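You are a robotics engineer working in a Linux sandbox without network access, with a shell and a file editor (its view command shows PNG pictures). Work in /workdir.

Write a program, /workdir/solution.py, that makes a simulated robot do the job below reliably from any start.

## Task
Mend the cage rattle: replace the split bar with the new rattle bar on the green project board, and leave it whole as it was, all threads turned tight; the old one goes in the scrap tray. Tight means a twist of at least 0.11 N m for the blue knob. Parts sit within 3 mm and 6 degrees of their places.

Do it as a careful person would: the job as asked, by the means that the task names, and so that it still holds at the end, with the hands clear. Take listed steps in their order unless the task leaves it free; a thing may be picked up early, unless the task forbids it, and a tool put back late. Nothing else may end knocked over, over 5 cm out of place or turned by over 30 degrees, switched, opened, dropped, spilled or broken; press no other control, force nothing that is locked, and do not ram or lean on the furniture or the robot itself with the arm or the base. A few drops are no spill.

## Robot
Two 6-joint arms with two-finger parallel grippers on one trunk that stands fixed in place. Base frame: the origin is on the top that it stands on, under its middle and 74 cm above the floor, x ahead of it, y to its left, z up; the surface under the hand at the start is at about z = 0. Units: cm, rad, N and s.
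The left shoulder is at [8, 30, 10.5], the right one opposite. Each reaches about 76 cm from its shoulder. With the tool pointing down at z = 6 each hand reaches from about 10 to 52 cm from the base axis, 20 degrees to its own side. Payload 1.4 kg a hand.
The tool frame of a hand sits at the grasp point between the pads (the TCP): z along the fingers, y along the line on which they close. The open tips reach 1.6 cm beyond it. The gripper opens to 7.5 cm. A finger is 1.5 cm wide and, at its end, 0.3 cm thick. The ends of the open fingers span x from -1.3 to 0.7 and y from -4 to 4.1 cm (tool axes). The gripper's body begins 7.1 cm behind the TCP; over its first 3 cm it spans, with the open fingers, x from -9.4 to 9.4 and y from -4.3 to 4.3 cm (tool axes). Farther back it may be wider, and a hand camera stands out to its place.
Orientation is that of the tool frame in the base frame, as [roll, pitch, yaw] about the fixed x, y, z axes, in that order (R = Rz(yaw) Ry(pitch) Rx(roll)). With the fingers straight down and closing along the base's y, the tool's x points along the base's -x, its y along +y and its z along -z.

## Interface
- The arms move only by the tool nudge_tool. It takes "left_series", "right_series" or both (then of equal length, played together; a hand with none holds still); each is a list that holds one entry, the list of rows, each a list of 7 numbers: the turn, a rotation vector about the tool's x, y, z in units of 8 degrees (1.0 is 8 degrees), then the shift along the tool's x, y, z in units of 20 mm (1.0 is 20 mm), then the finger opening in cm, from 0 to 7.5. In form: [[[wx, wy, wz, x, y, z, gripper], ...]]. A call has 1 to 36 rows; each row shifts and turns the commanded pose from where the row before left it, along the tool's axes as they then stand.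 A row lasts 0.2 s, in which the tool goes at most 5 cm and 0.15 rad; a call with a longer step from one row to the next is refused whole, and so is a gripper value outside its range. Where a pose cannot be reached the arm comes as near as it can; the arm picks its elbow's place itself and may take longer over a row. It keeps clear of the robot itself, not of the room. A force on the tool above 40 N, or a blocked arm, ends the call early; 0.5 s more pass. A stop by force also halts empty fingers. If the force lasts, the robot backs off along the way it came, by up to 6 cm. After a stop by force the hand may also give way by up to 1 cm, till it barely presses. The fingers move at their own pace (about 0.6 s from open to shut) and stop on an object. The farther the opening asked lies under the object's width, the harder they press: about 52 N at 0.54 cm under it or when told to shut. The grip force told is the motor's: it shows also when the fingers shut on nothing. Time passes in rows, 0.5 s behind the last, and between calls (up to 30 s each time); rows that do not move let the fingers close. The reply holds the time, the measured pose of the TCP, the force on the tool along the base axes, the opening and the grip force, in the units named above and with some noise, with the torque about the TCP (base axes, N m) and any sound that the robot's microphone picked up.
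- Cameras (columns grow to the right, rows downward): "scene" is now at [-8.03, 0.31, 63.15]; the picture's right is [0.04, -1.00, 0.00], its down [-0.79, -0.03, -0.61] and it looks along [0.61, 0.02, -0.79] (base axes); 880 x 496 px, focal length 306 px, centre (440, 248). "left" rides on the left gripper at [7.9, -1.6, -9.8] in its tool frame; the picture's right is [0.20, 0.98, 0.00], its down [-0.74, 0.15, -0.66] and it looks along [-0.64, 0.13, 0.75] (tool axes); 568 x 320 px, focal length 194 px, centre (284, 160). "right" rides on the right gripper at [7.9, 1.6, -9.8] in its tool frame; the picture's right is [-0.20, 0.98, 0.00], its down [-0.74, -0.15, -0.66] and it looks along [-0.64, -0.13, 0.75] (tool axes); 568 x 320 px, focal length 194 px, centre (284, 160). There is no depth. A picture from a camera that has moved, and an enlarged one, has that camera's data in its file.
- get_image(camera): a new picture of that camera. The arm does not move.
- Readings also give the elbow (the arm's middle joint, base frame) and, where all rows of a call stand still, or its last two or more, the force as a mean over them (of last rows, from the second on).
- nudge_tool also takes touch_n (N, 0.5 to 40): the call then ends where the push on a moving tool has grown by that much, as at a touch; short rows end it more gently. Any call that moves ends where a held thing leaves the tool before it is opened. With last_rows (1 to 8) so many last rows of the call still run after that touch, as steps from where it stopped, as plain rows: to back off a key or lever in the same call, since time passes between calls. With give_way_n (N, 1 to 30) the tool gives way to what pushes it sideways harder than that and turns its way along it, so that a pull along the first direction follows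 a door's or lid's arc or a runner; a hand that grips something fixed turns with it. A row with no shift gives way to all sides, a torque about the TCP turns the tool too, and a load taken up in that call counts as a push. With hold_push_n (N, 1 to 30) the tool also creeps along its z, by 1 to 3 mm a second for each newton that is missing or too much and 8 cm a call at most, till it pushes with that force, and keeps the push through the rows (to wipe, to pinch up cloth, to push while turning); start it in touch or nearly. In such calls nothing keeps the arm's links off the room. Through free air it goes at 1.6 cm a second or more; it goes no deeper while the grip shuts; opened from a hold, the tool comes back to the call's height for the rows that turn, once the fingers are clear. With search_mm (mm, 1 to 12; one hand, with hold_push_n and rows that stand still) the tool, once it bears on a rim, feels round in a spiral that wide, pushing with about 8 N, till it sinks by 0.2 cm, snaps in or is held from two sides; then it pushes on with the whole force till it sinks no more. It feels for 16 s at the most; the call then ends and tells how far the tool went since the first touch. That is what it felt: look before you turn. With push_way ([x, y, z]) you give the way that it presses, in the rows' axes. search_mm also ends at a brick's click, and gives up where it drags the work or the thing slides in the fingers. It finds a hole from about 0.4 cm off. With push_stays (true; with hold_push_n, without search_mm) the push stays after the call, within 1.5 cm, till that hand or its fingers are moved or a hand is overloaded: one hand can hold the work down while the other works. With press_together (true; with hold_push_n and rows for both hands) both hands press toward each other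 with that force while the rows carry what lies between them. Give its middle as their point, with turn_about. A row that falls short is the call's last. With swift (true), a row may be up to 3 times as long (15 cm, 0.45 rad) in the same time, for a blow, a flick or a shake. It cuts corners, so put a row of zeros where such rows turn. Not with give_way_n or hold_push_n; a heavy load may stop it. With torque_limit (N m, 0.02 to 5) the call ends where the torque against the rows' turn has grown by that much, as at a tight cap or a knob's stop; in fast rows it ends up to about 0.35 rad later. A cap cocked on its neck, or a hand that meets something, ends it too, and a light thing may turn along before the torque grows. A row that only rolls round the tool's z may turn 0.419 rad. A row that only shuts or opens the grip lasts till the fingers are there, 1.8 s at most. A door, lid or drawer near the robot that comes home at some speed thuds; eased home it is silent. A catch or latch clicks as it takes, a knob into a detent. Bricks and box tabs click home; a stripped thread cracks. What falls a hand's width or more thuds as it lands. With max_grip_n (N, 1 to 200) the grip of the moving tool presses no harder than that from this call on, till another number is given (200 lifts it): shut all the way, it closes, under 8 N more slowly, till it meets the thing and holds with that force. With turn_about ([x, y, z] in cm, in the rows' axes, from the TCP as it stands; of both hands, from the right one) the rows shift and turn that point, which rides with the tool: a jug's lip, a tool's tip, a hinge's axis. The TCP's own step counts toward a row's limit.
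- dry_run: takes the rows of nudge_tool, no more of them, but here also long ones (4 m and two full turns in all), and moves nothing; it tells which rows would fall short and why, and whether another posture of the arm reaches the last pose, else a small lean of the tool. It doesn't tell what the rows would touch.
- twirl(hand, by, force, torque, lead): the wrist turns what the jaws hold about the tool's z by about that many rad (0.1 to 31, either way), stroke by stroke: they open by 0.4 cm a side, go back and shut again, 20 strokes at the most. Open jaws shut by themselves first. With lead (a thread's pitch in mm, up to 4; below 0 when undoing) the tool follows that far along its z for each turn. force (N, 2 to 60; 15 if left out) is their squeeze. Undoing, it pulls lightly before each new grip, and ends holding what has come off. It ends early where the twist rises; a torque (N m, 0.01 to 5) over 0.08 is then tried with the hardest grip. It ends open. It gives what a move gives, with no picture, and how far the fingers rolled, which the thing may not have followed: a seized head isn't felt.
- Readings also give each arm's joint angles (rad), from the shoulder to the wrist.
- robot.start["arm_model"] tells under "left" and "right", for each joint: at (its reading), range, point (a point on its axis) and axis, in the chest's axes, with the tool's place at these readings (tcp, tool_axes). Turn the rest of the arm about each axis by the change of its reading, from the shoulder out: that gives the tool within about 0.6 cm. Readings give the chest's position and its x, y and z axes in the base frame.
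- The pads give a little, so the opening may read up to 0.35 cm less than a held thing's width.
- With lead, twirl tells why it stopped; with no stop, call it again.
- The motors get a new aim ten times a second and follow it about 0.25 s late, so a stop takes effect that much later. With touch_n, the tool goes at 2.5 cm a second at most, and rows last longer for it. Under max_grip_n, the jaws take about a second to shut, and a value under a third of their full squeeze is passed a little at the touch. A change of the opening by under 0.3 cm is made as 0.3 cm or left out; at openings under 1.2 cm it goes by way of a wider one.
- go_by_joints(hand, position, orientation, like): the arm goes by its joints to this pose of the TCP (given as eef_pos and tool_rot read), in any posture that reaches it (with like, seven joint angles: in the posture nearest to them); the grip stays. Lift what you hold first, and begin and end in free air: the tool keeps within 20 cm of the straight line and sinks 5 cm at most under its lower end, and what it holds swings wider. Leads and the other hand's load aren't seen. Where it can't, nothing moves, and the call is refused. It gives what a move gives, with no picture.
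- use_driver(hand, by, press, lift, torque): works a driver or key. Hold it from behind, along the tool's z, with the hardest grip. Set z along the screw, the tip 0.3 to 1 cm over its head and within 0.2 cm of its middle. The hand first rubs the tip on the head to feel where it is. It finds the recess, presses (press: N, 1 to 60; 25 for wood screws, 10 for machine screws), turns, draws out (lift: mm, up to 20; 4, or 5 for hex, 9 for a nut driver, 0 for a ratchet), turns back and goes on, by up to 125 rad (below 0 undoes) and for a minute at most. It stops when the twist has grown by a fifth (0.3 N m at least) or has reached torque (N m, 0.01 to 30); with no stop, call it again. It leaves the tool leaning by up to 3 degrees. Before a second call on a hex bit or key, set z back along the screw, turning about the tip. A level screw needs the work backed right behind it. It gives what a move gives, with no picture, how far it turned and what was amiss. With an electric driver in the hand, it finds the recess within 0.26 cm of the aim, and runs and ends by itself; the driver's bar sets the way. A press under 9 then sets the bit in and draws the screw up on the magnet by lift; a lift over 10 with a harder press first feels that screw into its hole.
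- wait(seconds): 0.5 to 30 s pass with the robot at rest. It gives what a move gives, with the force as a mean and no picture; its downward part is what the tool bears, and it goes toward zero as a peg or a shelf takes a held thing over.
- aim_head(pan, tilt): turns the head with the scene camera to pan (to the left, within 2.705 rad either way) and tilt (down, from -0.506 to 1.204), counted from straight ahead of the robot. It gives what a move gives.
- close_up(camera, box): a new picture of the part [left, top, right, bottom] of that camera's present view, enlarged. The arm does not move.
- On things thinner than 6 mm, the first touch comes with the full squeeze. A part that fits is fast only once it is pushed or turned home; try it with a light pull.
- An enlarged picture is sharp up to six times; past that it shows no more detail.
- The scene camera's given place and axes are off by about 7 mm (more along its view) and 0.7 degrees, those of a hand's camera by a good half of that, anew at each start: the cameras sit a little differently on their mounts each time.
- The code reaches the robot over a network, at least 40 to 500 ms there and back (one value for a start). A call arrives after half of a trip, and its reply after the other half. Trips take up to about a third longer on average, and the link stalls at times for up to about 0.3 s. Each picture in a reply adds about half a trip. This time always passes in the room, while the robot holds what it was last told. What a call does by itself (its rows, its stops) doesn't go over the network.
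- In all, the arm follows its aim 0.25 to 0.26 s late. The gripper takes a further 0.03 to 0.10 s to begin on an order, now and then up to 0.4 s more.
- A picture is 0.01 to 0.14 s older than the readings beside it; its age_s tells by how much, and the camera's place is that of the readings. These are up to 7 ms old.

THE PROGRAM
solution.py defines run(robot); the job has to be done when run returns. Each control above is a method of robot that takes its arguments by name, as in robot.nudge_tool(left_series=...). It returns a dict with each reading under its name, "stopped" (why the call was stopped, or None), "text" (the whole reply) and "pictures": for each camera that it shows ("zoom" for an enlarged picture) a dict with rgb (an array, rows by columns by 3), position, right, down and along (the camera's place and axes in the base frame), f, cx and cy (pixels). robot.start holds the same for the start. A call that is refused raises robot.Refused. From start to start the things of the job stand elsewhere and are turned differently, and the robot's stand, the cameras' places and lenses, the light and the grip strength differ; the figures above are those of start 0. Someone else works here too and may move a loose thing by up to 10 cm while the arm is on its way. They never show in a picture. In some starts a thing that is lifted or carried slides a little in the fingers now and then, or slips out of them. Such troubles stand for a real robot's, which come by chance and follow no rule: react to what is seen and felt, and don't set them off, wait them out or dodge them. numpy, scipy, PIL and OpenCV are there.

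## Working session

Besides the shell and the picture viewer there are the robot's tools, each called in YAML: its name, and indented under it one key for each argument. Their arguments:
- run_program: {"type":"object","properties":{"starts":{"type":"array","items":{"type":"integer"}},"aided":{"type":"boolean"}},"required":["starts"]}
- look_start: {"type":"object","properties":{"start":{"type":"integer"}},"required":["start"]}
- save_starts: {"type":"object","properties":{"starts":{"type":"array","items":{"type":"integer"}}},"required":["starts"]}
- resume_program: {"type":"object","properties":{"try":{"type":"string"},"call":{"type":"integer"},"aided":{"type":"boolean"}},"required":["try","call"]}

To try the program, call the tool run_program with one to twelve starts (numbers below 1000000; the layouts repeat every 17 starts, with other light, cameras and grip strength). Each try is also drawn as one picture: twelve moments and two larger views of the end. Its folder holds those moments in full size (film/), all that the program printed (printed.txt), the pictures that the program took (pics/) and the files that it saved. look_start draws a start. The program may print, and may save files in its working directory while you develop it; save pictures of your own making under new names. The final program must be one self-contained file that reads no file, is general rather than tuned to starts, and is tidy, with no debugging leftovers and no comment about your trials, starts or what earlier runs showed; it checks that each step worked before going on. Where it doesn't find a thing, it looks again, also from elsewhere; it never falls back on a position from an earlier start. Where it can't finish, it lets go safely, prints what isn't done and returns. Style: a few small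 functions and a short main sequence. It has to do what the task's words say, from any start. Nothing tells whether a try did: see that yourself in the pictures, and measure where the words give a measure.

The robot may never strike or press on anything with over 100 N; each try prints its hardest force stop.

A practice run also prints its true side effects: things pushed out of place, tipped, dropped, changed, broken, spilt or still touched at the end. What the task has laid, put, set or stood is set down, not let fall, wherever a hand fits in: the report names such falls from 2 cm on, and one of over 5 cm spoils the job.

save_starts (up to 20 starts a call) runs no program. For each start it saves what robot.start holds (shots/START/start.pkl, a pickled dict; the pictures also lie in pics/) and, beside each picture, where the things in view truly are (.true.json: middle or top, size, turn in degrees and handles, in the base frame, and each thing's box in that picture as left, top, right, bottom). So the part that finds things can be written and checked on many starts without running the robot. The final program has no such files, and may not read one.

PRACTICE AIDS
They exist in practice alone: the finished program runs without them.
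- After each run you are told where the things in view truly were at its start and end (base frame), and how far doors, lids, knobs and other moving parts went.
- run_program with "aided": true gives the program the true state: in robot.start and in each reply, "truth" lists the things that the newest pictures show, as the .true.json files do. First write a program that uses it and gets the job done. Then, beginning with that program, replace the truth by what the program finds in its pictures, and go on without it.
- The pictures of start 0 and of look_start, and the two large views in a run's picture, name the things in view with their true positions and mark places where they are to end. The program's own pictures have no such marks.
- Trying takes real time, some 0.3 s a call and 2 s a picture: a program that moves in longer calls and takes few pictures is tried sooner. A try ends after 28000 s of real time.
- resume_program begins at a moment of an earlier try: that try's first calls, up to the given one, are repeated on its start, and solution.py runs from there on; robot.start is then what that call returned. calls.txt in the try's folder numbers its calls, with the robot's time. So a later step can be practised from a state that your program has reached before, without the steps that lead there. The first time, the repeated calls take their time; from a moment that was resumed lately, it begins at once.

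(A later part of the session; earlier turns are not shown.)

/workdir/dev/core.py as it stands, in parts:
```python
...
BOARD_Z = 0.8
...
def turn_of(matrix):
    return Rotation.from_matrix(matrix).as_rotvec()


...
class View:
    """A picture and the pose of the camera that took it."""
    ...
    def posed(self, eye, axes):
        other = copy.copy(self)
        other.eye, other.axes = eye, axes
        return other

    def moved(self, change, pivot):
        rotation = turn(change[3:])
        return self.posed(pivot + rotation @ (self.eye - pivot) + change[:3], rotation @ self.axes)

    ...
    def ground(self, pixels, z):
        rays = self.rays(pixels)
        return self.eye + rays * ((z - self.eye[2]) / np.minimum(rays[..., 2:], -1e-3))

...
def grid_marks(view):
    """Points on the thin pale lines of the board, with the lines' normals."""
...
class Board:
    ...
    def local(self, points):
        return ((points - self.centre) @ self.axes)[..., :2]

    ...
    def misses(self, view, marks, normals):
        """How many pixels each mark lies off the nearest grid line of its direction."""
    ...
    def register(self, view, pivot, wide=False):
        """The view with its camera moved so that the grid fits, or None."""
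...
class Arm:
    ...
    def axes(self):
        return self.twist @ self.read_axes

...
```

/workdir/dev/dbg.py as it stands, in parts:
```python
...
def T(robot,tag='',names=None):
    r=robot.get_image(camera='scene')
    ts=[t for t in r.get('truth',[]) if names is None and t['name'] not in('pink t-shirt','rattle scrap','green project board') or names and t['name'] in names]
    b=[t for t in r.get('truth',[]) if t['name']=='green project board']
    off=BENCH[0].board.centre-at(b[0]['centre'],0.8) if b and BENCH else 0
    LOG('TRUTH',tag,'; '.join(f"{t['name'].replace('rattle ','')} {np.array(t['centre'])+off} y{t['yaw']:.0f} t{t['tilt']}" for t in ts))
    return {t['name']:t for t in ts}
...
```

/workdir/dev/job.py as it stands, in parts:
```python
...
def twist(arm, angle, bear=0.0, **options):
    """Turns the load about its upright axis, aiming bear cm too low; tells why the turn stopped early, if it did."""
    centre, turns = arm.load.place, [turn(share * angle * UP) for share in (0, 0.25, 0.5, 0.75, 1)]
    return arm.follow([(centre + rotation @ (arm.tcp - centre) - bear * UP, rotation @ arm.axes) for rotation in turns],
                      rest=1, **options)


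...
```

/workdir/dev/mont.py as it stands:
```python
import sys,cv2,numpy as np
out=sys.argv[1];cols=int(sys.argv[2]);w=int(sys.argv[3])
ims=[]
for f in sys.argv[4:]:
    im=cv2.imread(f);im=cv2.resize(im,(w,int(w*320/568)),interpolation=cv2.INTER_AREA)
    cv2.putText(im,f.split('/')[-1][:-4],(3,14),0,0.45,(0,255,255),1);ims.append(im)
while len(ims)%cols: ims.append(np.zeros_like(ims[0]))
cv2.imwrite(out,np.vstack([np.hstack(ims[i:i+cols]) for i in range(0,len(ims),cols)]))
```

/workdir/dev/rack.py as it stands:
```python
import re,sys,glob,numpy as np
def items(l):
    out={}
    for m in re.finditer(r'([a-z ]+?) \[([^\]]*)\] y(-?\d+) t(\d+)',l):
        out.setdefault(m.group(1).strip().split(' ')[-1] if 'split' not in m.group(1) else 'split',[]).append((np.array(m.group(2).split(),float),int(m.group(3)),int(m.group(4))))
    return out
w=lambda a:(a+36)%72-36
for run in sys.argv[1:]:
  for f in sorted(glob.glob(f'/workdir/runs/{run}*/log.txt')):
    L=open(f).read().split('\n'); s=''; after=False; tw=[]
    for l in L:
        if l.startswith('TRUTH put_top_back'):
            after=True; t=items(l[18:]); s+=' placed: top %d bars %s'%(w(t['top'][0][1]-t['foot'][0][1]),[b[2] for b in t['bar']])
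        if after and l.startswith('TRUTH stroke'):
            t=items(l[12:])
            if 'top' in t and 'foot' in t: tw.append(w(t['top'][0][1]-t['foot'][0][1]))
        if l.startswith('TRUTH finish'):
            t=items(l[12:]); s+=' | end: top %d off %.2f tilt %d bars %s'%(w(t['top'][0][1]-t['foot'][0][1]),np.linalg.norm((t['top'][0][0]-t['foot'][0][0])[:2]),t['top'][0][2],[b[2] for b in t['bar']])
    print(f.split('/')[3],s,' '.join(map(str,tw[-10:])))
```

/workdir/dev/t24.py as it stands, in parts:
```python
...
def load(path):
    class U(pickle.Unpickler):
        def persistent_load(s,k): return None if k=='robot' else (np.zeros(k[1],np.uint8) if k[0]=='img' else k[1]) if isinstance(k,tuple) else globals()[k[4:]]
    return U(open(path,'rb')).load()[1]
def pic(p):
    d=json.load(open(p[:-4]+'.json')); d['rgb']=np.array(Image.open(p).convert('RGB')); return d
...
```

```bash
cd /workdir/dev; sed -n 380,720p job.py; cat dbg.py; cat t24.py
```

```text
    """For each bar of the rattle: how many spots of it are cracked or browner than most, and how many are seen."""
    insets = np.array([0.15, 0.27, 0.38, 0.5]) * view.scale(bench.foot.place)
    spots = [np.vstack([view.pixels(points) - inset * normals for inset in insets])
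             for key in range(len(SOCKETS)) for _, points, normals in bench.thing(key).outline(view, bench.others(key))]
    red, green, blue = np.moveaxis(cv2.GaussianBlur(view.rgb.astype(np.float32), (0, 0), 0.8), -1, 0)
    hue = (red - green) / np.maximum(red - blue, 1)
    odd = np.float32((hue < np.nanmedian(sample(hue, np.vstack(spots))) - 0.05) & (red > green))
    return np.array([[np.nansum(sample(odd, pixels)), len(pixels)] for pixels in spots])


def spot_split_bar(bench):
    """The socket of the one bar that is not plain orange all along."""
    counts, middle = np.zeros((len(SOCKETS), 2)), 4 * UP
    for swing in (0.0, 0.6, -0.6, 0.3):
        bench.watch(bench.right, bench.foot.place, [bench.right.facing(bench.foot.place) + 0.9 + swing])
        for view in bench.look(bench.right):
            view = bench.right.close_up(view, bench.foot.place + middle, 13 * view.scale(bench.foot.place))
            if bench.refresh("rattle", [view], least=0.5):
                counts += blemishes(bench, view)
                break
        else:
            bench.find("rattle")
            counts = blemishes(bench, bench.scene(bench.foot.place + middle, 17))
        shares = counts[:, 0] / np.maximum(counts[:, 1], 100)
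        LOG('DULL', 100 * shares, counts[:, 1])
        if shares.max() > 2 * np.sort(shares)[-2] + 0.15:
            return int(np.argmax(shares))
    raise Trouble("the split bar cannot be told from the others")


def outward(bench):
    return unit(at(bench.foot.axes @ SOCKETS[bench.gap], 0))


def scrapped(bench):
    bar = bench.thing("split bar")
    return bar.tilt > 1.4 and bench.in_tray(bar.point([UP, (BAR_LENGTH - 1) * UP])).all()


def lay_in_tray(bench, arm):
    """Rests the upright bar's lower end in the tray and lets it swing down between the loosened fingers."""
    def plan():
        tray, options = bench.thing("tray").place, []
        for swing, lean in itertools.product(np.arange(-1.2, 1.3, 0.3), (0.1, 0.25, 0.4, 0.55)):
            yaw = arm.facing(tray) + swing
            axes, end = pointing_down(yaw, lean), tray - 4 * heading(yaw) + (TRAY_FLOOR + 0.25) * UP
            slope = np.arccos((axes @ arm.grip.axes)[2, 2])
            arc = [(end + (BAR_GRASP.height - 0.1) * (np.sin(angle) * heading(yaw) + np.cos(angle) * UP)
                    - BAR_GRASP.depth * axes[:, 2], axes) for angle in np.linspace(slope, 1.39, 6)[1:]]
            first = end - axes @ arm.grip.place
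            options.append((lean + 0.1 * abs(swing), [(first + 3 * UP, axes), (first, axes)] + arc))
        return bench.choose(arm, options, BAR_GRASP.opening, "tray")

    _, first, *arc = bench.approach(arm, "tray", plan)
    arm.go([(first[0] + 0.6 * UP, first[1])], step=1.0)
    arm.slide(arm.load.place + first[0] - arm.tcp, force=5)
    arm.fingers(0, max_grip_n=5)
    arm.go(arc, step=0.6)
    T(bench.robot, 'laid', ('split bar', 'scrap tray'))


# ---------------------------------------------------------------- putting parts on the rattle

def placing_options(bench, arm, seat, yaws, hover):
    """Poses that have the load upright on a seat of the rattle, at these turns against the foot."""
    options = []
    for yaw in yaws:
        axes = bench.foot.axes @ turn(yaw * UP) @ arm.grip.axes.T
        tcp = bench.foot.point(seat) - axes @ arm.grip.place
        swing = wrap(yaw_of(axes) - arm.facing(tcp))
        options += [(0.1 * abs(swing), [(tcp + hover * UP, axes), (tcp, axes)])] * int(abs(swing) < 1.9)
    return options


def sight_load(bench, arm, freedom=IN_HAND):
    """Measures the rattle and the load with both hands' cameras."""
    views = bench.look(arm, bench.right)
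    if not bench.refresh("rattle", views):
        raise Trouble("the rattle is not where it was")
    if not check_load(bench, arm, views, freedom):
        raise Trouble(f"the {arm.grip.name} is not to be seen in the hand")


def aim_load(bench, arm, seat, height, yaw=None, lean=0.03):
    """Brings the load down to stand that high over a seat, at this turn against the foot, upright within lean."""
    sight_load(bench, arm)
    for _ in range(3):
        if yaw is None:
            axes = righted(arm) if arm.load.tilt > lean / 2 else arm.axes
        else:
            axes = turn((bench.foot.yaw + yaw) * UP) @ arm.grip.axes.T
        arm.go([(bench.foot.point(seat) + (height + 1.0) * UP - axes @ arm.grip.place, axes)], step=1.0)
        arm.slide(bench.foot.point(seat) + (height + 0.4) * UP, stride=0.25)
        sight_load(bench, arm)
        if arm.load.tilt < lean and (yaw is None or abs(wrap(arm.load.yaw - bench.foot.yaw - yaw)) < 0.03):
            break
    arm.slide(bench.foot.point(seat) + height * UP, stride=0.2)
    arm.nudge(arm.load.place, at(bench.foot.point(seat), arm.load.place[2]), 0.08, tries=5)


def goes_down(bench, arm, seat, height=0.0):
    """Lowers the load till it bears on something; True if it has then come down to that height over its seat."""
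    arm.slide(bench.foot.point(seat) + (height - 0.15) * UP, stride=0.25, force=6)
    sight_load(bench, arm, AT_KNOWN_HEIGHT)
    LOG('HOME', arm.load.place - bench.foot.point(seat))
    T(bench.robot, 'home')
    if np.linalg.norm(arm.load.place - bench.foot.point(seat) - height * UP) < 0.4:
        return True
    arm.slide(at(arm.load.place, bench.foot.point(seat)[2] + 1.6))
    return False


def over_post(bench, arm, yaw):
    """Threads the top over the post's end."""
    seat, clear = TOP_SEAT * UP, POST_END - TOP_SEAT
    for _ in range(4):
        aim_load(bench, arm, seat, clear + 0.2, yaw)
        if arm.slide(bench.foot.point(seat) + 2.3 * UP, force=6):
            return
        arm.slide(at(arm.load.place, bench.foot.point(seat)[2] + clear + 0.6))
    raise Trouble("the top does not go over the post")


def start_knob(bench):
    """Sets the knob on the post and turns it till its thread has caught; gives the arc of the strokes."""
    arm, seat, arc = bench.left, KNOB_SEAT * UP, knob_arc(bench)[::-1]
    pick_up(bench, arm, "knob", [np.arccos(-arc[0][1][2, 2])])
    for _ in range(4):
        bench.travel(arm, bench.foot.point(seat) + arc[0][0] + 2.0 * UP, arc[0][1])
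        aim_load(bench, arm, seat, 0.95, lean=0.06)
        if goes_down(bench, arm, seat, 0.5):
            bench.mounted["knob"] = KNOB.posed(seat + 0.55 * UP)
            keep_hold(bench)
            twist(arm, sweep_of(arc))
            if not knob_is_free(bench):
                stroke_back(bench, arc)
                return arc
            draw_up(bench, arm)
    raise Trouble("the knob does not catch its thread")


# ---------------------------------------------------------------- the steps of the job

def survey(bench):
    """find the things on the board"""
    for arm in (bench.left, bench.right):
        for yaw in (0.6, 0.2, 1.0):
            side, arm.opening = np.sign(arm.base[1]), 7.5
            arm.go([(arm.base + [27, side, 15], pointing_down(yaw * side))])
            if arm.find_fingers():
                break
        else:
            raise Trouble(f"the {arm.hand} camera does not see its fingers")
    bench.find_board()
    bench.find("rattle", [bench.rattle()])
    bench.find("tray", TRAY_POSES)
    bench.note("block", BLOCK.posed(bench.find("new bar", [SPARE_BAR]).place))


def put_aside(bench, key, distance):
    if flat(bench.thing(key).place - bench.foot.place) < 7:
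        pick_up(bench, bench.left, key, (0.3, 0.45, 0.6))
        park(bench, bench.left, distance)


def take_knob_off(bench):
    """take the knob off"""
    if "knob" in bench.mounted:
        hold_foot(bench)
        unscrew(bench)
        park(bench, bench.left, 22)
    put_aside(bench, "knob", 22)


def take_top_off(bench):
    """take the top off"""
    put_aside(bench, "top", 11)


def scrap_split_bar(bench):
    """lay the split bar in the scrap tray"""
    arm = bench.right
    bench.rest(bench.left)
    release_foot(bench)
    if bench.gap is None:
        bench.gap = spot_split_bar(bench)
        bench.mounted["split bar"] = bench.mounted.pop(bench.gap).named("split bar")
    if scrapped(bench):
        return
    pick_up(bench, arm, "split bar", (0.75, 0.6, 0.45, 0.3, 0.15))
    if flat(arm.load.place - bench.foot.place) < 4:
        bench.travel(arm, *arm.eased(arm.tcp + 3.5 * outward(bench), arm.axes), margin=0.5)
    check_load(bench, arm, bench.look(arm))
    lay_in_tray(bench, arm)
    bench.note("split bar", arm.load)
    let_go(arm, 7.0)
    bench.rest(arm)
    bench.find("split bar", resting(BAR, [np.pi / 2], 0.17))
    if not scrapped(bench):
        raise Trouble("the split bar is not in the tray")


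def fit_new_bar(bench):
    """stand the new bar in the free socket"""
    if bench.gap in bench.mounted:
        return
    arm, seat, across = bench.left, SOCKETS[bench.gap], bearing(outward(bench)) + np.pi / 2
    bench.watch(bench.right, bench.foot.point(seat), [across, across + np.pi])
    pick_up(bench, arm, "new bar", (0.3, 0.15, 0.4))
    arm.grip = BAR.named("new bar").posed(arm.grip.place, arm.grip.axes)
    tcp, axes = bench.choose(arm, placing_options(bench, arm, seat, np.arange(0, 6.28, 0.1), 2.3), BAR_GRASP.opening)[0]
    bench.travel(arm, tcp + 3.5 * outward(bench), axes)
    for _ in range(4):
        aim_load(bench, arm, seat, 1.2)
        if goes_down(bench, arm, seat):
            bench.mounted[bench.gap] = SEATED_BAR.posed(seat)
            return let_go(arm, 3.5)
    raise Trouble("the new bar does not go into its socket")


def put_top_back(bench):
    """put the top back"""
    arm, seat = bench.left, TOP_SEAT * UP
    hold_foot(bench)
    pick_up(bench, arm, "top", (0.3, 0.45, 0.6), arm.facing(bench.foot.place) + bench.thing("top").yaw - bench.foot.yaw)
    options = [(cost + 0.5 * (k > 0), poses) for k in range(5)
               for cost, poses in placing_options(bench, arm, seat, [k * 2 * np.pi / 5], POST_END - TOP_SEAT + 0.8)]
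    tcp, axes = bench.choose(arm, options, TOP_GRASP.opening)[0]
    yaw = bearing((axes @ arm.grip.axes)[:, 0]) - bench.foot.yaw
    bench.travel(arm, tcp, axes)
    over_post(bench, arm, yaw)
    for change in np.radians([0, 7, -7, 14, -14, 21, -21, 28, -28, 35]):
        aim_load(bench, arm, seat, 1.3, yaw + change)
        if goes_down(bench, arm, seat):
            bench.mounted["top"] = TOP.posed(seat)
            return let_go(arm, 3.5)
    raise Trouble("the top does not go down on the bars")


def put_knob_back(bench):
    """screw the knob on tight"""
    hold_foot(bench)
    screw_down(bench, reach_knob(bench, -1) if "knob" in bench.mounted else start_knob(bench))


def finish(bench):
    """take the hands clear and see that the rattle stands whole"""
    bench.rest(bench.left)
    release_foot(bench)
    bench.rest(bench.right)
    bench.find("rattle")


STEPS = [survey, take_knob_off, take_top_off, scrap_split_bar, fit_new_bar, put_top_back, put_knob_back, finish]


# ---------------------------------------------------------------- mishaps

def clear_hands(bench):
    """Takes both hands off the work, with what they still carry."""
    for arm in (bench.left, bench.right):
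        if arm.grip is None:
            continue
        if arm.grip.name in bench.mounted:
            let_go(arm, 0.5)
        elif arm.width < 0.5:
            bench.lost[arm.grip.name] = arm.load
            let_go(arm, 0.5)
        elif flat(arm.load.place - bench.foot.place) < 4 and arm.load.place[2] < bench.foot.place[2] + POST_END:
            draw_up(bench, arm)
    bench.rest(bench.left)
    release_foot(bench)
    bench.rest(bench.right)


def put_down(bench):
    """Takes the hands clear, looks anew where everything is and sets down what they carry."""
    clear_hands(bench)
    bench.overview()
    for key in ["rattle"] + [key for key in bench.loose if key != "block"]:
        bench.find(key)
    for arm in (bench.left, bench.right):
        if arm.grip is not None:
            park(bench, arm, 15)
            bench.rest(arm)


def recover(bench):
    """After a mishap: finds what was dropped and stands up what has fallen over; a knob on its head takes two turns."""
    put_down(bench)
    for key in list(bench.lost) + ["knob"] * ("knob" in bench.loose and "top" in bench.mounted):
        bench.examine(key)
    for key, _ in itertools.product(RESTING, range(3)):
        awkward = key in bench.loose and (bench.loose[key].tilt > 0.1 or key == bench.hemmed_in)
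        if awkward and not (key == "split bar" and scrapped(bench)):
            arm, bench.hemmed_in = pick_up_fallen(bench, key), None
            park(bench, arm, 15)
            bench.rest(arm)


def give_up(bench, steps):
    """Sets down what the hands carry and tells what is left to do."""
    try:
        if steps[0] is not survey:
            put_down(bench)
    except (Trouble, bench.robot.Refused) as trouble:
        print(f"While letting go: {trouble}.")
    print("Not done: " + "; ".join(step.__doc__ for step in steps) + ".")


def run(robot):
    robot = Counting(robot)  # dbg
    bench, steps, mishaps, upset = Bench(robot), list(STEPS), 0, False
    bench, steps, upset = DEBUG(robot, bench, steps)  # dbg
    while steps and mishaps < 8:
        try:
            if upset and steps[0] is not survey:
                recover(bench)
            upset = False
            steps[0](bench)
            steps.pop(0)
            DONE(bench, steps)  # dbg
        except (Trouble, robot.Refused) as trouble:
            print(f"While trying to {steps[0].__doc__}: {trouble}.")
            LOG('TROUBLE', steps[0].__name__, trouble); T(robot, 'trouble'); SAVE(robot, f'trouble{mishaps}', bench)
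            mishaps, upset = mishaps + 1, True
    if steps:
        give_up(bench, steps)
    else:
        print("The rattle is mended, its knob is tight and the split bar lies in the scrap tray.")

np.set_printoptions(precision=2, suppress=True, linewidth=250)
def LOG(*a):
    with open('log.txt','a') as f: print(*a,file=f)
def TRACE(s,options):
    r=s.reply
    extra=[l[:400] for l in r['text'].split('\n') if not l.startswith(('left_','right_','chest','head','t:')) and 'joints allow' not in l]
    A=s.axes
    LOG(s.hand[0],'t',r.get('t'),'p',s.tcp,'yaw %.0f'%np.degrees(bearing(A[:,1])-np.pi/2),'z',A[:2,2],'F',s.reading('contact_force'),'M',s.reading('moment'),'w',s.width,s.reading('finger_force'),{k:v for k,v in options.items() if k!='push_way'} or '',r['stopped'] or '',extra or '','oF',r[('right' if s.hand=='left' else 'left')+'_contact_force'])
def TRUTH(robot,tag=''):
    r=robot.get_image(camera='scene')
    out={}
    for t in r.get('truth',[]):
        if t['name'] in('pink t-shirt','rattle scrap','green project board'): continue
        out.setdefault(t['name'],[]).append(t)
    LOG('TRUTH',tag,'; '.join(f"{t['name'].replace('rattle ','')} {t['centre']} y{t['yaw']:.0f} t{t['tilt']}" for v in out.values() for t in v))
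    return out
import pickle, base64, io
RESUME=None
class Counting:
    def __init__(s,robot,n=0):
        s._r=robot;s.n=n;s.start=robot.start;s.Refused=robot.Refused
    def __getattr__(s,k):
        f=getattr(s._r,k)
        def g(**kw):
            s.n+=1
            return f(**kw)
        return g
def SAVE(robot,name,state):
    class P(pickle.Pickler):
        def persistent_id(s,o):
            if o is robot: return 'robot'
            if isinstance(o,type) and globals().get(o.__name__) is o: return 'cls:'+o.__name__
            if isinstance(o,np.ndarray) and o.ndim==3 and o.dtype==np.uint8: return ('img',o.shape)
            if o is FOOT: return 'cls:FOOT'
            if isinstance(o,dict) and 'pictures' in o: o['pictures']={}
    with open(f'ck_{name}.pkl','wb') as f: P(f).dump((robot.n,state))
    LOG('CHECKPOINT',name,robot.n)
def LOAD(robot):
    class U(pickle.Unpickler):
        def persistent_load(s,k): return robot if k=='robot' else (np.zeros(k[1],np.uint8) if k[0]=='img' else k[1]) if isinstance(k,tuple) else globals()[k[4:]]
    robot.n,state=U(io.BytesIO(base64.b64decode(RESUME))).load()
    return state
def T(robot,tag='',names=None):
    r=robot.get_image(camera='scene')
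    ts=[t for t in r.get('truth',[]) if names is None and t['name'] not in('pink t-shirt','rattle scrap','green project board') or names and t['name'] in names]
    b=[t for t in r.get('truth',[]) if t['name']=='green project board']
    off=BENCH[0].board.centre-at(b[0]['centre'],0.8) if b and BENCH else 0
    LOG('TRUTH',tag,'; '.join(f"{t['name'].replace('rattle ','')} {np.array(t['centre'])+off} y{t['yaw']:.0f} t{t['tilt']}" for t in ts))
    return {t['name']:t for t in ts}
BENCH=[]
KN = ('blue knob', 'rattle top', 'rattle foot')
PATCH=None; DROPS=[]; STOP=None; UPSET=False; DUMPS=[]
def DUMP(key,views,others,spot,bench):
    DUMPS.append(1)
    t=T(bench.robot,'examined',('blue knob','split bar','rattle bar','rattle top') if 0 else None)
    with open(f'dump{len(DUMPS)}.pkl','wb') as f: pickle.dump(dict(key=key,views=[(v.rgb,v.f,v.middle,v.eye,v.axes) for v in views],others=[(o.name,o.parts,o.place,o.axes) for o in others],spot=spot,truth=t,board=(bench.board.centre,bench.board.axes)),f)
def DEBUG(robot,bench,steps):
    global STEPS
    if RESUME:
        bench=LOAD(robot); steps=steps[getattr(bench,'done',0):]
        bench.left.other,bench.right.other=bench.right,bench.left
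        bench.lost=bench.lost if isinstance(bench.lost,dict) else {k:KNOB for k in bench.lost}; bench.hemmed_in=getattr(bench,'hemmed_in',None)
        bench.left.reply.update(robot.start)
    if PATCH: PATCH(bench)
    if STOP: steps=steps[:STOP]
    BENCH.append(bench)
    plain=Bench.travel
    def travel(self,arm,tcp,axes,margin=1.1):
        if not(DROPS and arm.grip is not None and arm.grip.name==DROPS[0][0]): return plain(self,arm,tcp,axes,margin)
        name,where,lean,yaw,speed=DROPS.pop(0)
        A=turn(yaw*UP)@arm.axes@turn([0,-lean,0])
        plain(self,arm,self.foot.place+np.array(where,float)-A@arm.grip.place,A)
        v=A.T@np.array(speed,float)*0.1
        arm.play([[0,0,0,*v,0]]*2+[[0,0,0,*v,5]]*3+[[0]*6+[5]]*3)
        arm.play([[0,0,0,*(A.T@UP),5]]*2); arm.fingers(0); arm.aimed=arm.angles
        raise Trouble('debug drop')
    Bench.travel=travel
    return bench,steps,UPSET
def DONE(bench,steps):
    bench.done=getattr(bench,'done',0)+1; name=STEPS[bench.done-1].__name__
    T(bench.robot,name); SAVE(bench.robot,name,bench)
import sys,time,pickle,json,glob,re
from PIL import Image
for f in ('core','see','bench','job'): exec(open(f'/workdir/dev/{f}.py').read())
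exec(open('/workdir/dev/rack.py').read().split('for run in')[0])
np.set_printoptions(precision=2,suppress=True,linewidth=200)
def LOG(*a): pass
def load(path):
    class U(pickle.Unpickler):
        def persistent_load(s,k): return None if k=='robot' else (np.zeros(k[1],np.uint8) if k[0]=='img' else k[1]) if isinstance(k,tuple) else globals()[k[4:]]
    return U(open(path,'rb')).load()[1]
def pic(p):
    d=json.load(open(p[:-4]+'.json')); d['rgb']=np.array(Image.open(p).convert('RGB')); return d
def pairs(run,n):
    b=load(f'/workdir/runs/{run}/ck_put_knob_back.pkl')
    truth=[items(l[12:]) for l in open(f'/workdir/runs/{run}/log.txt') if l.startswith('TRUTH stroke')][-n:]
    for t,fl,fr in zip(truth,sorted(glob.glob(f'/workdir/runs/{run}/pics/*_left.png'))[-n:],sorted(glob.glob(f'/workdir/runs/{run}/pics/*_right.png'))[-n:]):
        views=[]
        for arm,f in ((b.left,fl),(b.right,fr)):
            v=arm.as_read(pic(f)); v=b.board.register(v,b.foot.place)
            if v is not None: views.append(v)
        b.refresh('rattle',views)
        yield b,views,w(t['top'][0][1]-t['foot'][0][1]),fl
if __name__=='__main__':
  for run in sys.argv[1:]:
    for b,views,true,fl in pairs(run,4):
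        t=time.time()
        fits=[fit(b.thing(k),views,(0.3,0.3,0,0.1,0.1,0),b.others(k)) for k in range(5)]
        leans=np.array([bar.axes[:,2]@unit(np.cross(UP,at(bar.place-b.foot.place,0))) for bar,_ in fits])
        print(run,len(views),'true',true,'est',np.degrees(leans)*2.3,np.array([s for _,s in fits]),'%.1fs'%(time.time()-t))
```

```bash
cd /workdir/dev; cat see.py; cat snug.py; ls ../runs | tail -30
```

```text
# ---------------------------------------------------------------- finding things by their outlines

def tone(view, colour):
    """A picture that is brighter on this colour than on what lies around it, whatever the light."""
    if colour not in view.tones:
        red, green, blue = np.moveaxis(cv2.GaussianBlur(view.rgb.astype(np.float32), (0, 0), 0.8), -1, 0) + 6
        warm = (red - green) / (red + green) + (red - blue) / (red + blue)
        view.tones.update(wood=np.minimum(warm, 0.6) * 1.2, orange=np.maximum(warm, 0.2) * 2.5,
                          blue=(2 * blue - red - green) / (blue + (red + green) / 2) * 1.2,
                          white=np.log(np.minimum(red, blue)) * 0.8)
    return view.tones[colour]


def sample(image, pixels):
    return map_coordinates(image, np.moveaxis(pixels[..., ::-1] - 0.5, -1, 0), order=1, cval=np.nan)


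def lathe(profile, offset=(0, 0, 0)):
    """The corner points of a turned part, from its (radius, height) pairs."""
    return np.array([radius * heading(angle) + z * UP + offset
                     for radius, z in profile for angle in np.arange(40) * np.pi / 20])


class Thing:
    """A rigid thing made of convex parts, each a colour and corner points. Parts without colour only hide others."""

    def __init__(self, name, parts, place=(0, 0, 0), axes=np.eye(3)):
        self.name, self.parts = name, parts
        self.place, self.axes = np.array(place, float), axes

    def posed(self, place, axes=None):
        return Thing(self.name, self.parts, place, self.axes if axes is None else axes)

    def named(self, name):
        return Thing(name, self.parts, self.place, self.axes)

    def point(self, local):
        return self.place + np.asarray(local, float) @ self.axes.T

    @property
    def corners(self):
        return self.point(np.vstack([corners for _, corners in self.parts]))

    @property
    def middle(self):
        return (self.corners.min(0) + self.corners.max(0)) / 2

    @property
    def cylinders(self):
        """Upright cylinders round the parts: x, y, radius, bottom and top."""
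        parts = [self.point(corners) for _, corners in self.parts]
        return [[*part.mean(0)[:2], np.linalg.norm((part - part.mean(0))[:, :2], axis=1).max(),
                 part[:, 2].min(), part[:, 2].max()] for part in parts]

    @property
    def yaw(self):
        return bearing(self.axes[:, 0])

    @property
    def tilt(self):
        return float(np.arccos(np.clip(self.axes[2, 2], -1, 1)))

    def outline(self, view, others=(), spacing=0.2):
        """For each coloured part: points on its outline that nothing hides, with their normals in the picture."""
        hulls = []
        for thing in (self, *others):
            for colour, corners in thing.parts:
                points = thing.point(corners)
                pixels = view.pixels(points)
                loop = cv2.convexHull(pixels.astype(np.float32), returnPoints=False)[:, 0]
                edges = np.roll(pixels[loop], -1, 0) - pixels[loop]
                hulls.append((colour, points[np.r_[loop, loop[0]]], pixels[loop], unit(edges[:, ::-1] * [1, -1]),
                              points[:, 2].min(), points[:, 2].max()))
        for own in hulls[:len(self.parts)]:
            colour, loop, _, normals, bottom, _ = own
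            if colour is None:
                continue
            length = np.r_[0, np.cumsum(np.linalg.norm(np.diff(loop, axis=0), axis=1))]
            marks = np.arange(0.01, length[-1], spacing)
            points = np.array([np.interp(marks, length, loop[:, k]) for k in range(3)]).T
            pixels, free = view.pixels(points), np.ones(len(points), bool)
            for other in hulls:
                behind = other[5] < bottom + 1.2 and other[4] < bottom and other[0] != colour
                if other is not own and not behind:
                    outside = ((pixels[:, None] - other[2]) * other[3]).sum(-1).max(1)
                    free &= outside > 0.15 * view.scale(self.place)
            yield colour, points[free], normals[np.searchsorted(length, marks) - 1][free]


def edges_near(view, thing, others, reach):
    """Where the picture shows the thing's outline within reach (cm): points, normals, pixels and strengths."""
    found, scale = [np.zeros((0, 8))], view.scale(thing.place)
    stride = max(0.5, 0.02 * scale)
    steps = np.arange(-round(reach * scale / stride) - 3, round(reach * scale / stride) + 4) * stride
    for colour, points, normals in thing.outline(view, others):
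        pixels = view.pixels(points)
        line = pixels[:, None] + steps[:, None] * normals[:, None]
        profile = sample(tone(view, colour), line)
        inside = np.isfinite(profile).all(1)
        fall = gaussian_filter1d(-profile[inside], 2.0, axis=1, order=1, mode="nearest") * 8
        best = np.argmax(fall * np.exp(-0.5 * (steps / steps[-1]) ** 2), axis=1)
        colours = np.dstack([sample(view.rgb[..., k].astype(np.float32), line[inside]) for k in range(3)])
        slope = np.gradient(colours, axis=1) * (np.abs(np.arange(len(steps)) - best[:, None]) <= 4)[..., None]
        weights = np.maximum(np.einsum("nsk,nk->ns", slope, slope.sum(1)), 0.1) ** 2
        seen = pixels[inside] + (weights @ steps / weights.sum(1))[:, None] * normals[inside]
        strength = np.clip(fall[np.arange(len(best)), best] * 2.5 - 0.25, 0, 1)
        found.append(np.c_[points[inside], normals[inside], seen, strength])
    return np.split(np.vstack(found), [3, 5, 7], axis=1)


def fit(thing, views, freedom, others=(), reach=0.6):
    """The thing moved so that its outline fits the views, and the share of the outline that is seen there.

    freedom tells how far it may be expected to be off: along x, y, z (cm) and about these axes (rad).
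    """
    start, change, freedom = thing, np.zeros(6), np.array(freedom, float)

    def moved(x):
        return start.posed(start.place + x[:3] * freedom[:3], turn(x[3:] * freedom[3:]) @ start.axes)

    def misses(x):
        now = moved(x)
        return np.concatenate([((view.pixels(now.point(local)) - seen) * normals).sum(1) / view.scale(start.place)
                               for view, local, normals, seen in matches])

    for width in np.geomspace(reach, 0.15, 5):
        edges = [edges_near(view, thing, others, width) for view in views]
        matches = [(view, (points - thing.place) @ thing.axes, normals, seen)
                   for view, (points, normals, seen, _) in zip(views, edges)]
        strength = np.concatenate([edge[3][:, 0] for edge in edges])
        for _ in range(3):
            miss = misses(change)
            weight = strength / (1 + (miss / (0.3 * width)) ** 2) / 0.15 ** 2
            slope = np.array([misses(change + 0.001 * step) - miss for step in np.eye(6)]) * 1000
            change = change - np.linalg.solve(slope * weight @ slope.T + np.eye(6), slope * weight @ miss + change)
        thing = moved(change)
    share = np.sum((np.abs(misses(change)) < 0.1) * strength) / max(len(strength), 20)
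    return thing, float(share)


def search(poses, views, places, others=()):
    """Each pose of a thing, put at the place where the views show its outline best; the best of them first."""
    masks, found = [np.zeros(view.rgb.shape[:2], np.float32) for view in views], []
    for (view, mask), other in itertools.product(zip(views, masks), others):
        for _, corners in other.parts:
            cv2.fillConvexPoly(mask, cv2.convexHull(np.int32(view.pixels(other.point(corners)))), np.nan)
    for pose in poses:
        middle, scores = places.mean(0), []
        for view, mask in zip(views, masks):
            for colour, points, normals in pose.posed(pose.place + middle).outline(view, spacing=0.6):
                image = tone(view, colour) + mask
                pixels, gap = view.pixels(points - middle + places[:, None]), 0.22 * view.scale(middle) * normals
                scores.append(np.clip(np.nan_to_num(sample(image, pixels - gap) - sample(image, pixels + gap)), -0.6, 0.6))
        score = np.hstack(scores).mean(1)
        found.append((score.max(), pose.posed(pose.place + places[np.argmax(score)])))
    return [thing for _, thing in sorted(found, key=lambda pair: -pair[0])]


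def resting(thing, tilts=(0,), step=7):
    """The ways a thing may rest with its middle over the origin: at these tilts, turned in steps (rad)."""
    poses = [thing.posed((0, 0, 0), turn(yaw * UP) @ turn([0, tilt, 0]))
             for tilt in tilts for yaw in np.arange(0, 6.28 if np.sin(tilt) > 0.1 else 0.01, step)]
    return [pose.posed(-at(pose.middle, pose.corners[:, 2].min())) for pose in poses]


def bore_seen(knob, view):
    """Above zero if the view shows the knob's dark bore where this pose has it, below zero if it ought to and does not."""
    rings = [view.pixels(knob.point(lathe([(radius, 0)]))) for radius in (0.15, 0.7)]
    if knob.axes[:, 2] @ unit(knob.place - view.eye) < 0.3 or not np.mean(sample(tone(view, "blue"), rings[1])) > 0.6:
        return 0.0
    inner, outer = (np.median(sample(view.rgb[..., 2].astype(np.float32), ring)) for ring in rings)
    return 0.8 - inner / outer


def patch(centre, half, step=0.25):
    """Places on a level grid round centre."""
    xs, ys = (np.arange(-h, h + 0.01, step) for h in np.broadcast_to(half, 2))
    return centre + np.array([[x, y, 0.0] for x in xs for y in ys])


FOOT_TOP, TOP_SEAT, KNOB_SEAT, POST_END, BAR_LENGTH = 1.4, 6.5, 9.2, 9.9, 7.2
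TRAY_FLOOR, TRAY_HALF = 0.4, np.array([5.3, 4.8])
SOCKETS = np.array([2.7 * heading(k * 2 * np.pi / 5) + 0.4 * UP for k in range(5)])
DISC = lathe([(3.62, 0), (3.7, 0.08), (3.7, 1.32), (3.62, 1.4)])
BAR = Thing("bar", [("orange", lathe([(0.42, 0), (0.5, 0.08), (0.5, 7.12), (0.42, BAR_LENGTH)]))])
SEATED_BAR, SPARE_BAR = (Thing("new bar", [("orange", lathe([(0.5, sunk), (0.5, 7.12), (0.42, BAR_LENGTH)]))])
                         for sunk in (1.0, 1.6))
FOOT = Thing("rattle", [("wood", DISC), (None, lathe([(1.1, FOOT_TOP), (1.1, 4.4)])),
                        (None, lathe([(0.3, 4.4), (0.3, POST_END)]))])
TOP = Thing("top", [("wood", DISC), (None, lathe([(1.6, 1.4), (1.6, 2.7)]))])
KNOB = Thing("knob", [("blue", lathe([(1.28, 0), (1.43, 0.6), (1.4, 1.5), (1.15, 1.95), (0.55, 2.17)]))])
BLOCK = Thing("block", [(None, lathe([(2.1, 0), (2.1, 1.6)]))])
TRAY = Thing("tray", [("white", np.vstack([lathe([(0.45, 0), (0.7, 2.2)], [*(TRAY_HALF * [x, y]), 0])
                                            for x in (-1, 1) for y in (-1, 1)]))])
import re,sys
for run in sys.argv[1:]:
    L=open(f'/workdir/runs/{run}/log.txt').read().split('\n')
    out=[];cur='';F=''
    for l in L:
        l=re.sub(r' +',' ',l).replace('[ ','[')
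        if l.startswith('l t'): F=re.search(r'F \[([^]]*)\]',l)[1].split()[2]
        if l.startswith('RISE'): cur="R"+l.split()[-1]+" r"+l.split()[-2]
        if l.startswith('TRUTH stroke'):
            g=lambda n:re.search(n+r' \[([^]]*)\] y(-?\d+) t(\d+)',l)
            k,t,f=g('knob'),g('top'),g('foot')
            if k and t and f: cur+=f' k{(int(k[2])-int(f[2]))%360} top{(int(t[2])-int(f[2])+36)%72-36} foot{f[2]}'
            out.append(cur)
        if l.startswith('SNUG'): out[-1]+=f' {l.split()[1]}({round(float(F))})'
    print('==',run); print('\n'.join(o for o in out[-int(14):] if '(' in o or o is out[-1]))
056_start38
057_start39
057_start40
057_start41
057_start42
057_start43
057_start44
057_start45
057_start46
057_start47
057_start48
057_start51
057_start54
058_start39
059_start21
060_start102
060_start103
060_start104
060_start105
060_start106
060_start107
060_start108
060_start109
060_start119
060_start122
060_start127
060_start130
061_start104
061_start106
061_start122
```

```bash
cd /workdir/dev; P=../runs/060_start104/pics; ls $P | sed -n '1,400p' | awk -F_ '$1>=370 && $1<=412' | grep png | tr '\n' ' '; python3 mont.py /tmp/m1.png 2 568 $P/376_right.png $P/389_right.png $P/395_right.png $P/405_right.png
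```

```text
375_left.png 376_right.png 380_left.png 381_right.png 388_left.png 389_right.png 394_left.png 395_right.png 404_left.png 405_right.png 411_right.png 
```

View /tmp/m1.png

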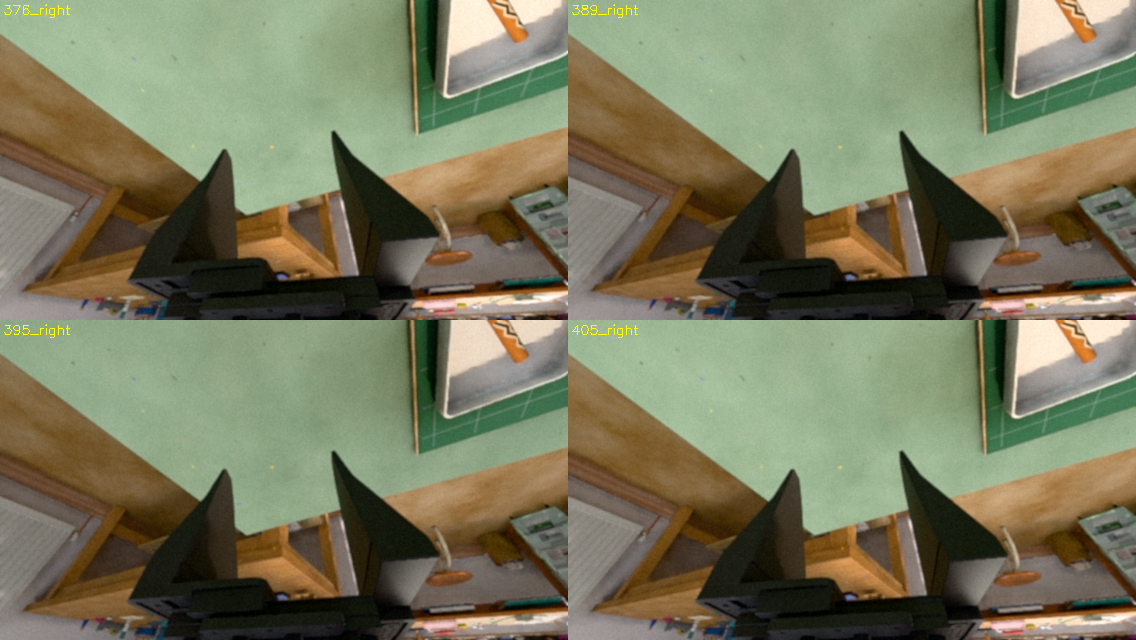

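```bash
cd /workdir/dev; cat > t25.py <<'E'
exec(open('/workdir/dev/t24.py').read().split("if __name__")[0])
def spread(board,view,pivot):
    marks,normals=grid_marks(view)
    miss=board.misses(view,marks,normals); good=np.abs(miss)<1
    marks,normals,miss=marks[good],normals[good],miss[good]
    J=np.array([board.misses(view.moved(1e-4*s,pivot),marks,normals)-miss for s in np.eye(6)]).T*1e4
    J=J[np.abs(J).max(1)<5000]
    cov=np.linalg.inv(J.T@J)
    pts=board.local(view.ground(marks,BOARD_Z))
    return len(marks),np.sqrt(np.diag(cov))[:3],np.sqrt(np.linalg.eigvalsh(np.cov(pts.T)))
if __name__=='__main__':
    b=load('/workdir/runs/061_start104/ck_fit_new_bar.pkl')
    def LOG(*a): print(*a)
    for n in (376,381,389,395,405,411):
        arm=b.right
        p=pic(f'/workdir/runs/060_start104/pics/{n}_right.png')
        v=View(p); pivot=v.eye+12*v.axes[:,2]
        print(n,v.eye,len(grid_marks(v)[0]))
        t=b.board.register(v,pivot)
        if t is not None: print('   ',t.eye-v.eye,spread(b.board,t,pivot))
E
python3 t25.py; python3 snug.py 061_start104 061_start106 061_start122
```

```text
376 [ 25.93 -29.97  24.28] 270
  register [-0.41  1.69 -0.29] [-1.3  -0.67 -0.04] 270 0.95
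    [-0.5   1.89 -0.46] (257, array([0.13, 0.1 , 0.35]), array([2.12, 4.83]))
381 [ 25.93 -29.97  24.28] 272
  register [-0.52  1.75 -0.22] [-1.42 -0.72 -0.21] 272 0.94
    [-0.62  1.98 -0.41] (256, array([0.15, 0.1 , 0.35]), array([1.87, 4.76]))
389 [ 25.94 -29.96  24.28] 286
  register [-0.41  1.7  -0.28] [-1.31 -0.62 -0.04] 286 0.91
    [-0.5   1.9  -0.45] (260, array([0.14, 0.1 , 0.35]), array([1.93, 4.78]))
395 [ 25.94 -29.96  24.27] 276
  register [-0.39  1.69 -0.21] [-1.29 -0.44 -0.05] 276 0.93
    [-0.45  1.88 -0.35] (256, array([0.14, 0.1 , 0.35]), array([1.92, 4.79]))
405 [ 25.94 -29.93  24.27] 286
  register [-0.61  3.48  4.45] [-5.8   6.81 -3.85] 286 0.73
    [0.72 4.83 4.83] (209, array([0.16, 0.12, 0.34]), array([2.61, 4.71]))
411 [24.88 -8.17  9.27] 1403
  register [-0.41  2.    0.48] [-0.64 -0.73 -1.27] 1403 0.94
    [-0.51  2.3   0.37] (1318, array([0.  , 0.  , 0.01]), array([3.19, 9.15]))
== 061_start104
R0.044 r2.46 k212 top0 foot90 0.07(6) 0.09(1) 0.06(7) 0.03(7) 0.11(2) 0.07(7) 0.09(7) 0.04(1)
R0.043 r2.46 k176 top-1 foot90 0.09(6) 0.09(2) 0.05(3) 0.09(2) 0.09(4) 0.07(5) 0.04(1) 0.12(7)
R0.033 r2.46 k133 top0 foot89 0.04(4) 0.09(4) 0.08(2) 0.08(4) 0.04(4) 0.06(1) 0.07(2) 0.07(6)
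R0.034 r2.45 k87 top0 foot89 0.05(6) 0.09(5) 0.07(4) 0.1(5) 0.11(7) 0.1(5) 0.09(6) 0.12(8)
R0.022 r2.43 k43 top-1 foot89 0.1(4) 0.1(3) 0.11(0) 0.14(2) 0.14(4) 0.22(2) 0.19(5) 0.22(6)
R0.006 r2.43 k0 top-1 foot88 0.22(5) 0.27(3) 0.24(4) 0.24(0) 0.2(0) 0.32(4) 0.38(5)
R0.001 r2.38 k332 top-1 foot78
== 061_start106
R0.043 r2.75 k238 top-1 foot90 0.05(9) 0.03(9) 0.06(10) 0.06(10) 0.08(8) 0.06(9) 0.05(9) 0.08(7)
R0.031 r2.76 k188 top-1 foot90 0.07(0) 0.05(2) 0.1(3) 0.08(2) 0.09(5) 0.09(5) 0.07(1) 0.09(3)
R0.027 r2.77 k141 top0 foot89 0.05(2) 0.1(2) 0.06(3) 0.09(2) 0.08(3) 0.06(2) 0.05(3) 0.06(5)
R0.017 r2.75 k94 top-1 foot89 0.07(7) 0.08(3) 0.11(3) 0.16(6) 0.18(9) 0.17(8) 0.2(9) 0.24(1)
R0.01 r2.75 k52 top-1 foot87 0.19(3) 0.25(-5) 0.21(-4) 0.23(-3) 0.23(-4) 0.19(4) -0.01(1)
R0.009 r2.58 k32 top-1 foot83 0.1(10) 0.2(7) 0.38(8)
R0.015 r2.56 k26 top-1 foot83
== 061_start122
R0.029 r2.62 k183 top1 foot90 0.05(5) 0.05(5) 0.06(6) 0.06(8) 0.08(5) 0.09(6) 0.09(8) 0.09(7)
R0.011 r2.63 k137 top0 foot90 0.06(7) 0.09(7) 0.06(6) 0.1(7) 0.03(1) 0.04(3) 0.04(6) 0.06(5)
R0.016 r2.63 k90 top1 foot89 0.06(7) 0.07(4) 0.08(8) 0.05(9) 0.08(9) 0.05(8) 0.07(6) 0.11(6)
R0.008 r2.63 k44 top0 foot89 0.09(7) 0.15(6) 0.13(4) 0.14(6) 0.15(2) 0.23(5) 0.25(6) 0.26(7)
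R-0.003 r2.63 k355 top-1 foot86 0.21(4) 0.24(1) 0.23(6) 0.24(5) 0.29(5) 0.28(0)
R-0.014 r2.6 k335 top0 foot73
```

```bash
cd /workdir/dev; nproc; cat > t26.py <<'E'
exec(open('/workdir/dev/t25.py').read().split("if __name__=='__main__':\n    b=load")[0])
import multiprocessing as mp
def one(a):
    run,f=a
    b=B[run]; arm=b.left if 'left' in f else b.right
    p=pic(f); v=View(p)
    v=v.posed(v.eye+arm.shift+ (v.axes@np.zeros(3)),arm.twist@v.axes); pivot=v.eye+12*v.axes[:,2]
    t=b.board.register(v,pivot)
    if t is None: return f[-28:],None
    try: n,s,e=spread(b.board,t,pivot)
    except Exception as x: return f[-28:],None
    return f[-28:],(n,float(np.linalg.norm(s)),e,np.linalg.norm(t.eye-v.eye))
B={r:load(f'/workdir/runs/061_{r}/ck_fit_new_bar.pkl') for r in('start104','start106','start122')}
jobs=[(r,f) for r in B for f in sorted(glob.glob(f'/workdir/runs/060_{r}/pics/*_left.png')+glob.glob(f'/workdir/runs/060_{r}/pics/*_right.png'))]
with mp.Pool(4) as p: R=p.map(one,jobs)
print(len(R),[f for f,r in R if r is None])
R=sorted([(r[1],f,r) for f,r in R if r],reverse=True)
for s,f,r in R[:24]: print('%.3f'%s,f,r[0],r[2],round(r[3],1))
print(np.percentile([r[0] for r in R],[10,50,80,90,95])*100)
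E
time OMP_NUM_THREADS=1 python3 t26.py
```

```text
2
459 []
0.495 _start122/pics/005_right.png 190 [1.35 2.47] 1.5
0.392 _start104/pics/395_right.png 256 [1.92 4.79] 0.4
0.390 _start104/pics/405_right.png 209 [2.61 4.71] 6.0
0.386 _start104/pics/389_right.png 260 [1.93 4.78] 0.5
0.386 _start104/pics/381_right.png 256 [1.87 4.76] 0.5
0.381 _start104/pics/376_right.png 257 [2.12 4.83] 0.5
0.352 0_start122/pics/002_left.png 254 [1.73 2.89] 0.9
0.312 0_start106/pics/002_left.png 268 [1.71 2.93] 1.7
0.310 _start106/pics/005_right.png 260 [2.08 4.02] 1.5
0.273 _start104/pics/006_right.png 283 [2.09 4.23] 0.5
0.246 _start122/pics/000_right.png 477 [1.32 5.32] 1.5
0.192 0_start122/pics/000_left.png 521 [1.25 5.55] 0.7
0.102 _start106/pics/000_right.png 608 [1.75 6.95] 1.5
0.101 _start104/pics/000_right.png 522 [3.06 6.66] 0.5
0.100 0_start106/pics/000_left.png 774 [2.54 5.18] 1.5
0.094 0_start104/pics/002_left.png 754 [2.91 5.5 ] 0.6
0.091 _start104/pics/442_right.png 278 [4.36 7.75] 0.7
0.073 0_start104/pics/355_left.png 625 [7.13 8.43] 0.7
0.061 0_start104/pics/000_left.png 1103 [3.88 6.51] 0.3
0.050 _start104/pics/451_right.png 783 [3.98 6.53] 0.8
0.047 _start104/pics/305_right.png 596 [6.75 9.19] 0.7
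0.045 _start104/pics/312_right.png 612 [6.81 9.23] 0.7
0.045 _start106/pics/323_right.png 817 [6.73 8.62] 1.4
0.045 _start104/pics/324_right.png 610 [6.71 9.32] 0.7
[0.53 1.73 2.71 3.2  4.51]
real	0m48.058s
user	1m28.567s
sys	0m4.900s
```

```bash
cd /workdir/dev; cat > t27.py <<'E'
exec(open('/workdir/dev/t24.py').read().split("if __name__")[0])
S=[];W=[]
for f in glob.glob('/workdir/runs/05[4-9]*/ck_*.pkl')+glob.glob('/workdir/runs/061*/ck_*.pkl'):
    try: b=load(f)
    except Exception as e: continue
    for a in (b.left,b.right):
        if a.located: S.append(np.linalg.norm(a.shift)); W.append(np.linalg.norm(turn_of(a.twist)))
print(len(S),np.percentile(S,[50,90,99,100]),np.percentile(W,[50,90,99,100]))
E
python3 t27.py; grep -h "register" ../runs/057*/log.txt ../runs/061*/log.txt | python3 -c "
import sys,re,numpy as np
R=[]
for l in sys.stdin:
    m=re.findall(r'\[([^]]*)\]',l); t=np.array(m[0].split(),float); r=np.array(m[1].split(),float); n,q=l.split()[-2:]
    R.append([np.linalg.norm(t),np.linalg.norm(r),int(n),float(q)])
R=np.array(R);np.set_printoptions(precision=2,suppress=True);print(len(R));print(np.percentile(R,[0,1,10,50,90,99,100],axis=0)); print(R[R[:,0]>2.2])"
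```

```text
404 [1.47 2.35 2.93 3.15] [0.05 0.08 0.1  0.11]
2312
[[   0.      0.    446.      0.2 ]
 [   0.      0.    780.11    0.79]
 [   0.01    0.01 1122.1     0.87]
 [   0.04    0.05 1544.5     0.95]
 [   0.41    0.87 1763.      0.98]
 [   1.67    3.5  3710.9     0.98]
 [  11.37   22.13 4109.      0.99]]
[[   2.63    0.84 3610.      0.96]
 [   2.7     4.28 1376.      0.97]
 [   2.75    5.55 1587.      0.93]
 [  11.37   22.13  883.      0.2 ]
 [   5.17    6.82  918.      0.3 ]
 [   2.62    5.07 1624.      0.97]
 [   3.8    12.89  918.      0.44]]
```

```bash
cd /workdir/dev; cat phase.py; python3 phase.py 061 058 059 2>&1 | cut -c1-220 | tail -40; grep CHECKPOINT ../runs/061_start{104,106,122}/log.txt | awk '{print $1,$2,$3}' | sed 's/..\/runs\///; s/\/log.txt:CHECKPOINT//' | tr '\n' ';'
```

```text
import re,sys,glob,numpy as np
exec(open('/workdir/dev/rack.py').read().split('for run in')[0])
W=lambda a:(a+60)%360-60
for run in sys.argv[1:]:
  for f in sorted(glob.glob(f'/workdir/runs/{run}*/log.txt')):
    L=open(f).read().split('\n'); out=[]; sn=[]; zs=[]; last=None
    for l in L:
        m=re.match(r'l t [\d.]+ p \[([^\]]*)\] yaw \S+ z \[([^\]]*)\]',l)
        if m:
            lean=np.linalg.norm(np.array(m.group(2).split(),float)); last=float(m.group(1).split()[2])-1.56*np.sqrt(1-lean**2)-0.65*lean-10.0
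        if l.startswith('SNUG'): sn.append(float(l.split()[1])); zs.append(last)
        if l.startswith('TRUTH stroke') and sn:
            t=items(l[12:])
            if 'knob' in t and 'foot' in t and 'top' in t: out.append('%4d/%3d M%.2f h%.2f'%(W(t['knob'][0][1]-t['foot'][0][1]),w(t['top'][0][1]-t['foot'][0][1]),np.mean(sn[-2:]),np.mean(zs)))
            sn=[];zs=[]
    print(f.split('/')[3][4:],'|'.join(out[-6:]))
start104  176/ -1 M0.07 h0.47| 133/  0 M0.08 h0.59|  87/  0 M0.07 h0.46|  43/ -1 M0.10 h0.51|   0/ -1 M0.21 h0.50| -28/ -1 M0.35 h0.56
start106  188/ -1 M0.07 h0.52| 141/  0 M0.08 h0.60|  94/ -1 M0.06 h0.66|  52/ -1 M0.22 h0.70|  32/ -1 M0.09 h0.95|  26/ -1 M0.29 h0.69
start122  137/  0 M0.09 h0.57|  90/  1 M0.05 h0.41|  44/  0 M0.09 h0.59|  -5/ -1 M0.26 h0.45| -25/  0 M0.29 h0.46
start39  236/  1 M0.06 h0.68| 178/  1 M0.08 h0.56| 132/  1 M0.06 h0.48|  87/  0 M0.10 h0.67|  44/ -1 M0.12 h0.57|  14/ -1 M0.29 h0.86
start21   -1/  0 M0.09 h0.62| -53/  0 M0.04 h0.55| 259/  0 M0.08 h0.45| 213/ -1 M0.10 h0.54| 171/ -1 M0.16 h0.52| 142/  0 M0.29 h0.43
061_start104 survey 16;061_start104 take_knob_off 209;061_start104 take_top_off 236;061_start104 scrap_split_bar 269;061_start104 fit_new_bar 306;061_start104 put_top_back 389;061_start104 put_knob_back 651;061_start104 finish 656;061_start106 survey 16;061_start106 take_knob_off 218;061_start106 take_top_off 245;061_start106 scrap_split_bar 279;061_start106 fit_new_bar 324;061_start106 put_top_back 404;061_start106 trouble0 451;061_start106 trouble1 698;061_start106 put_knob_back 739;061_start106 finish 744;061_start122 survey 16;061_start122 take_knob_off 217;061_start122 take_top_off 247;061_start122 scrap_split_bar 281;061_start122 fit_new_bar 322;061_start122 put_top_back 382;061_start122 put_knob_back 628;061_start122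 finish 633;
```

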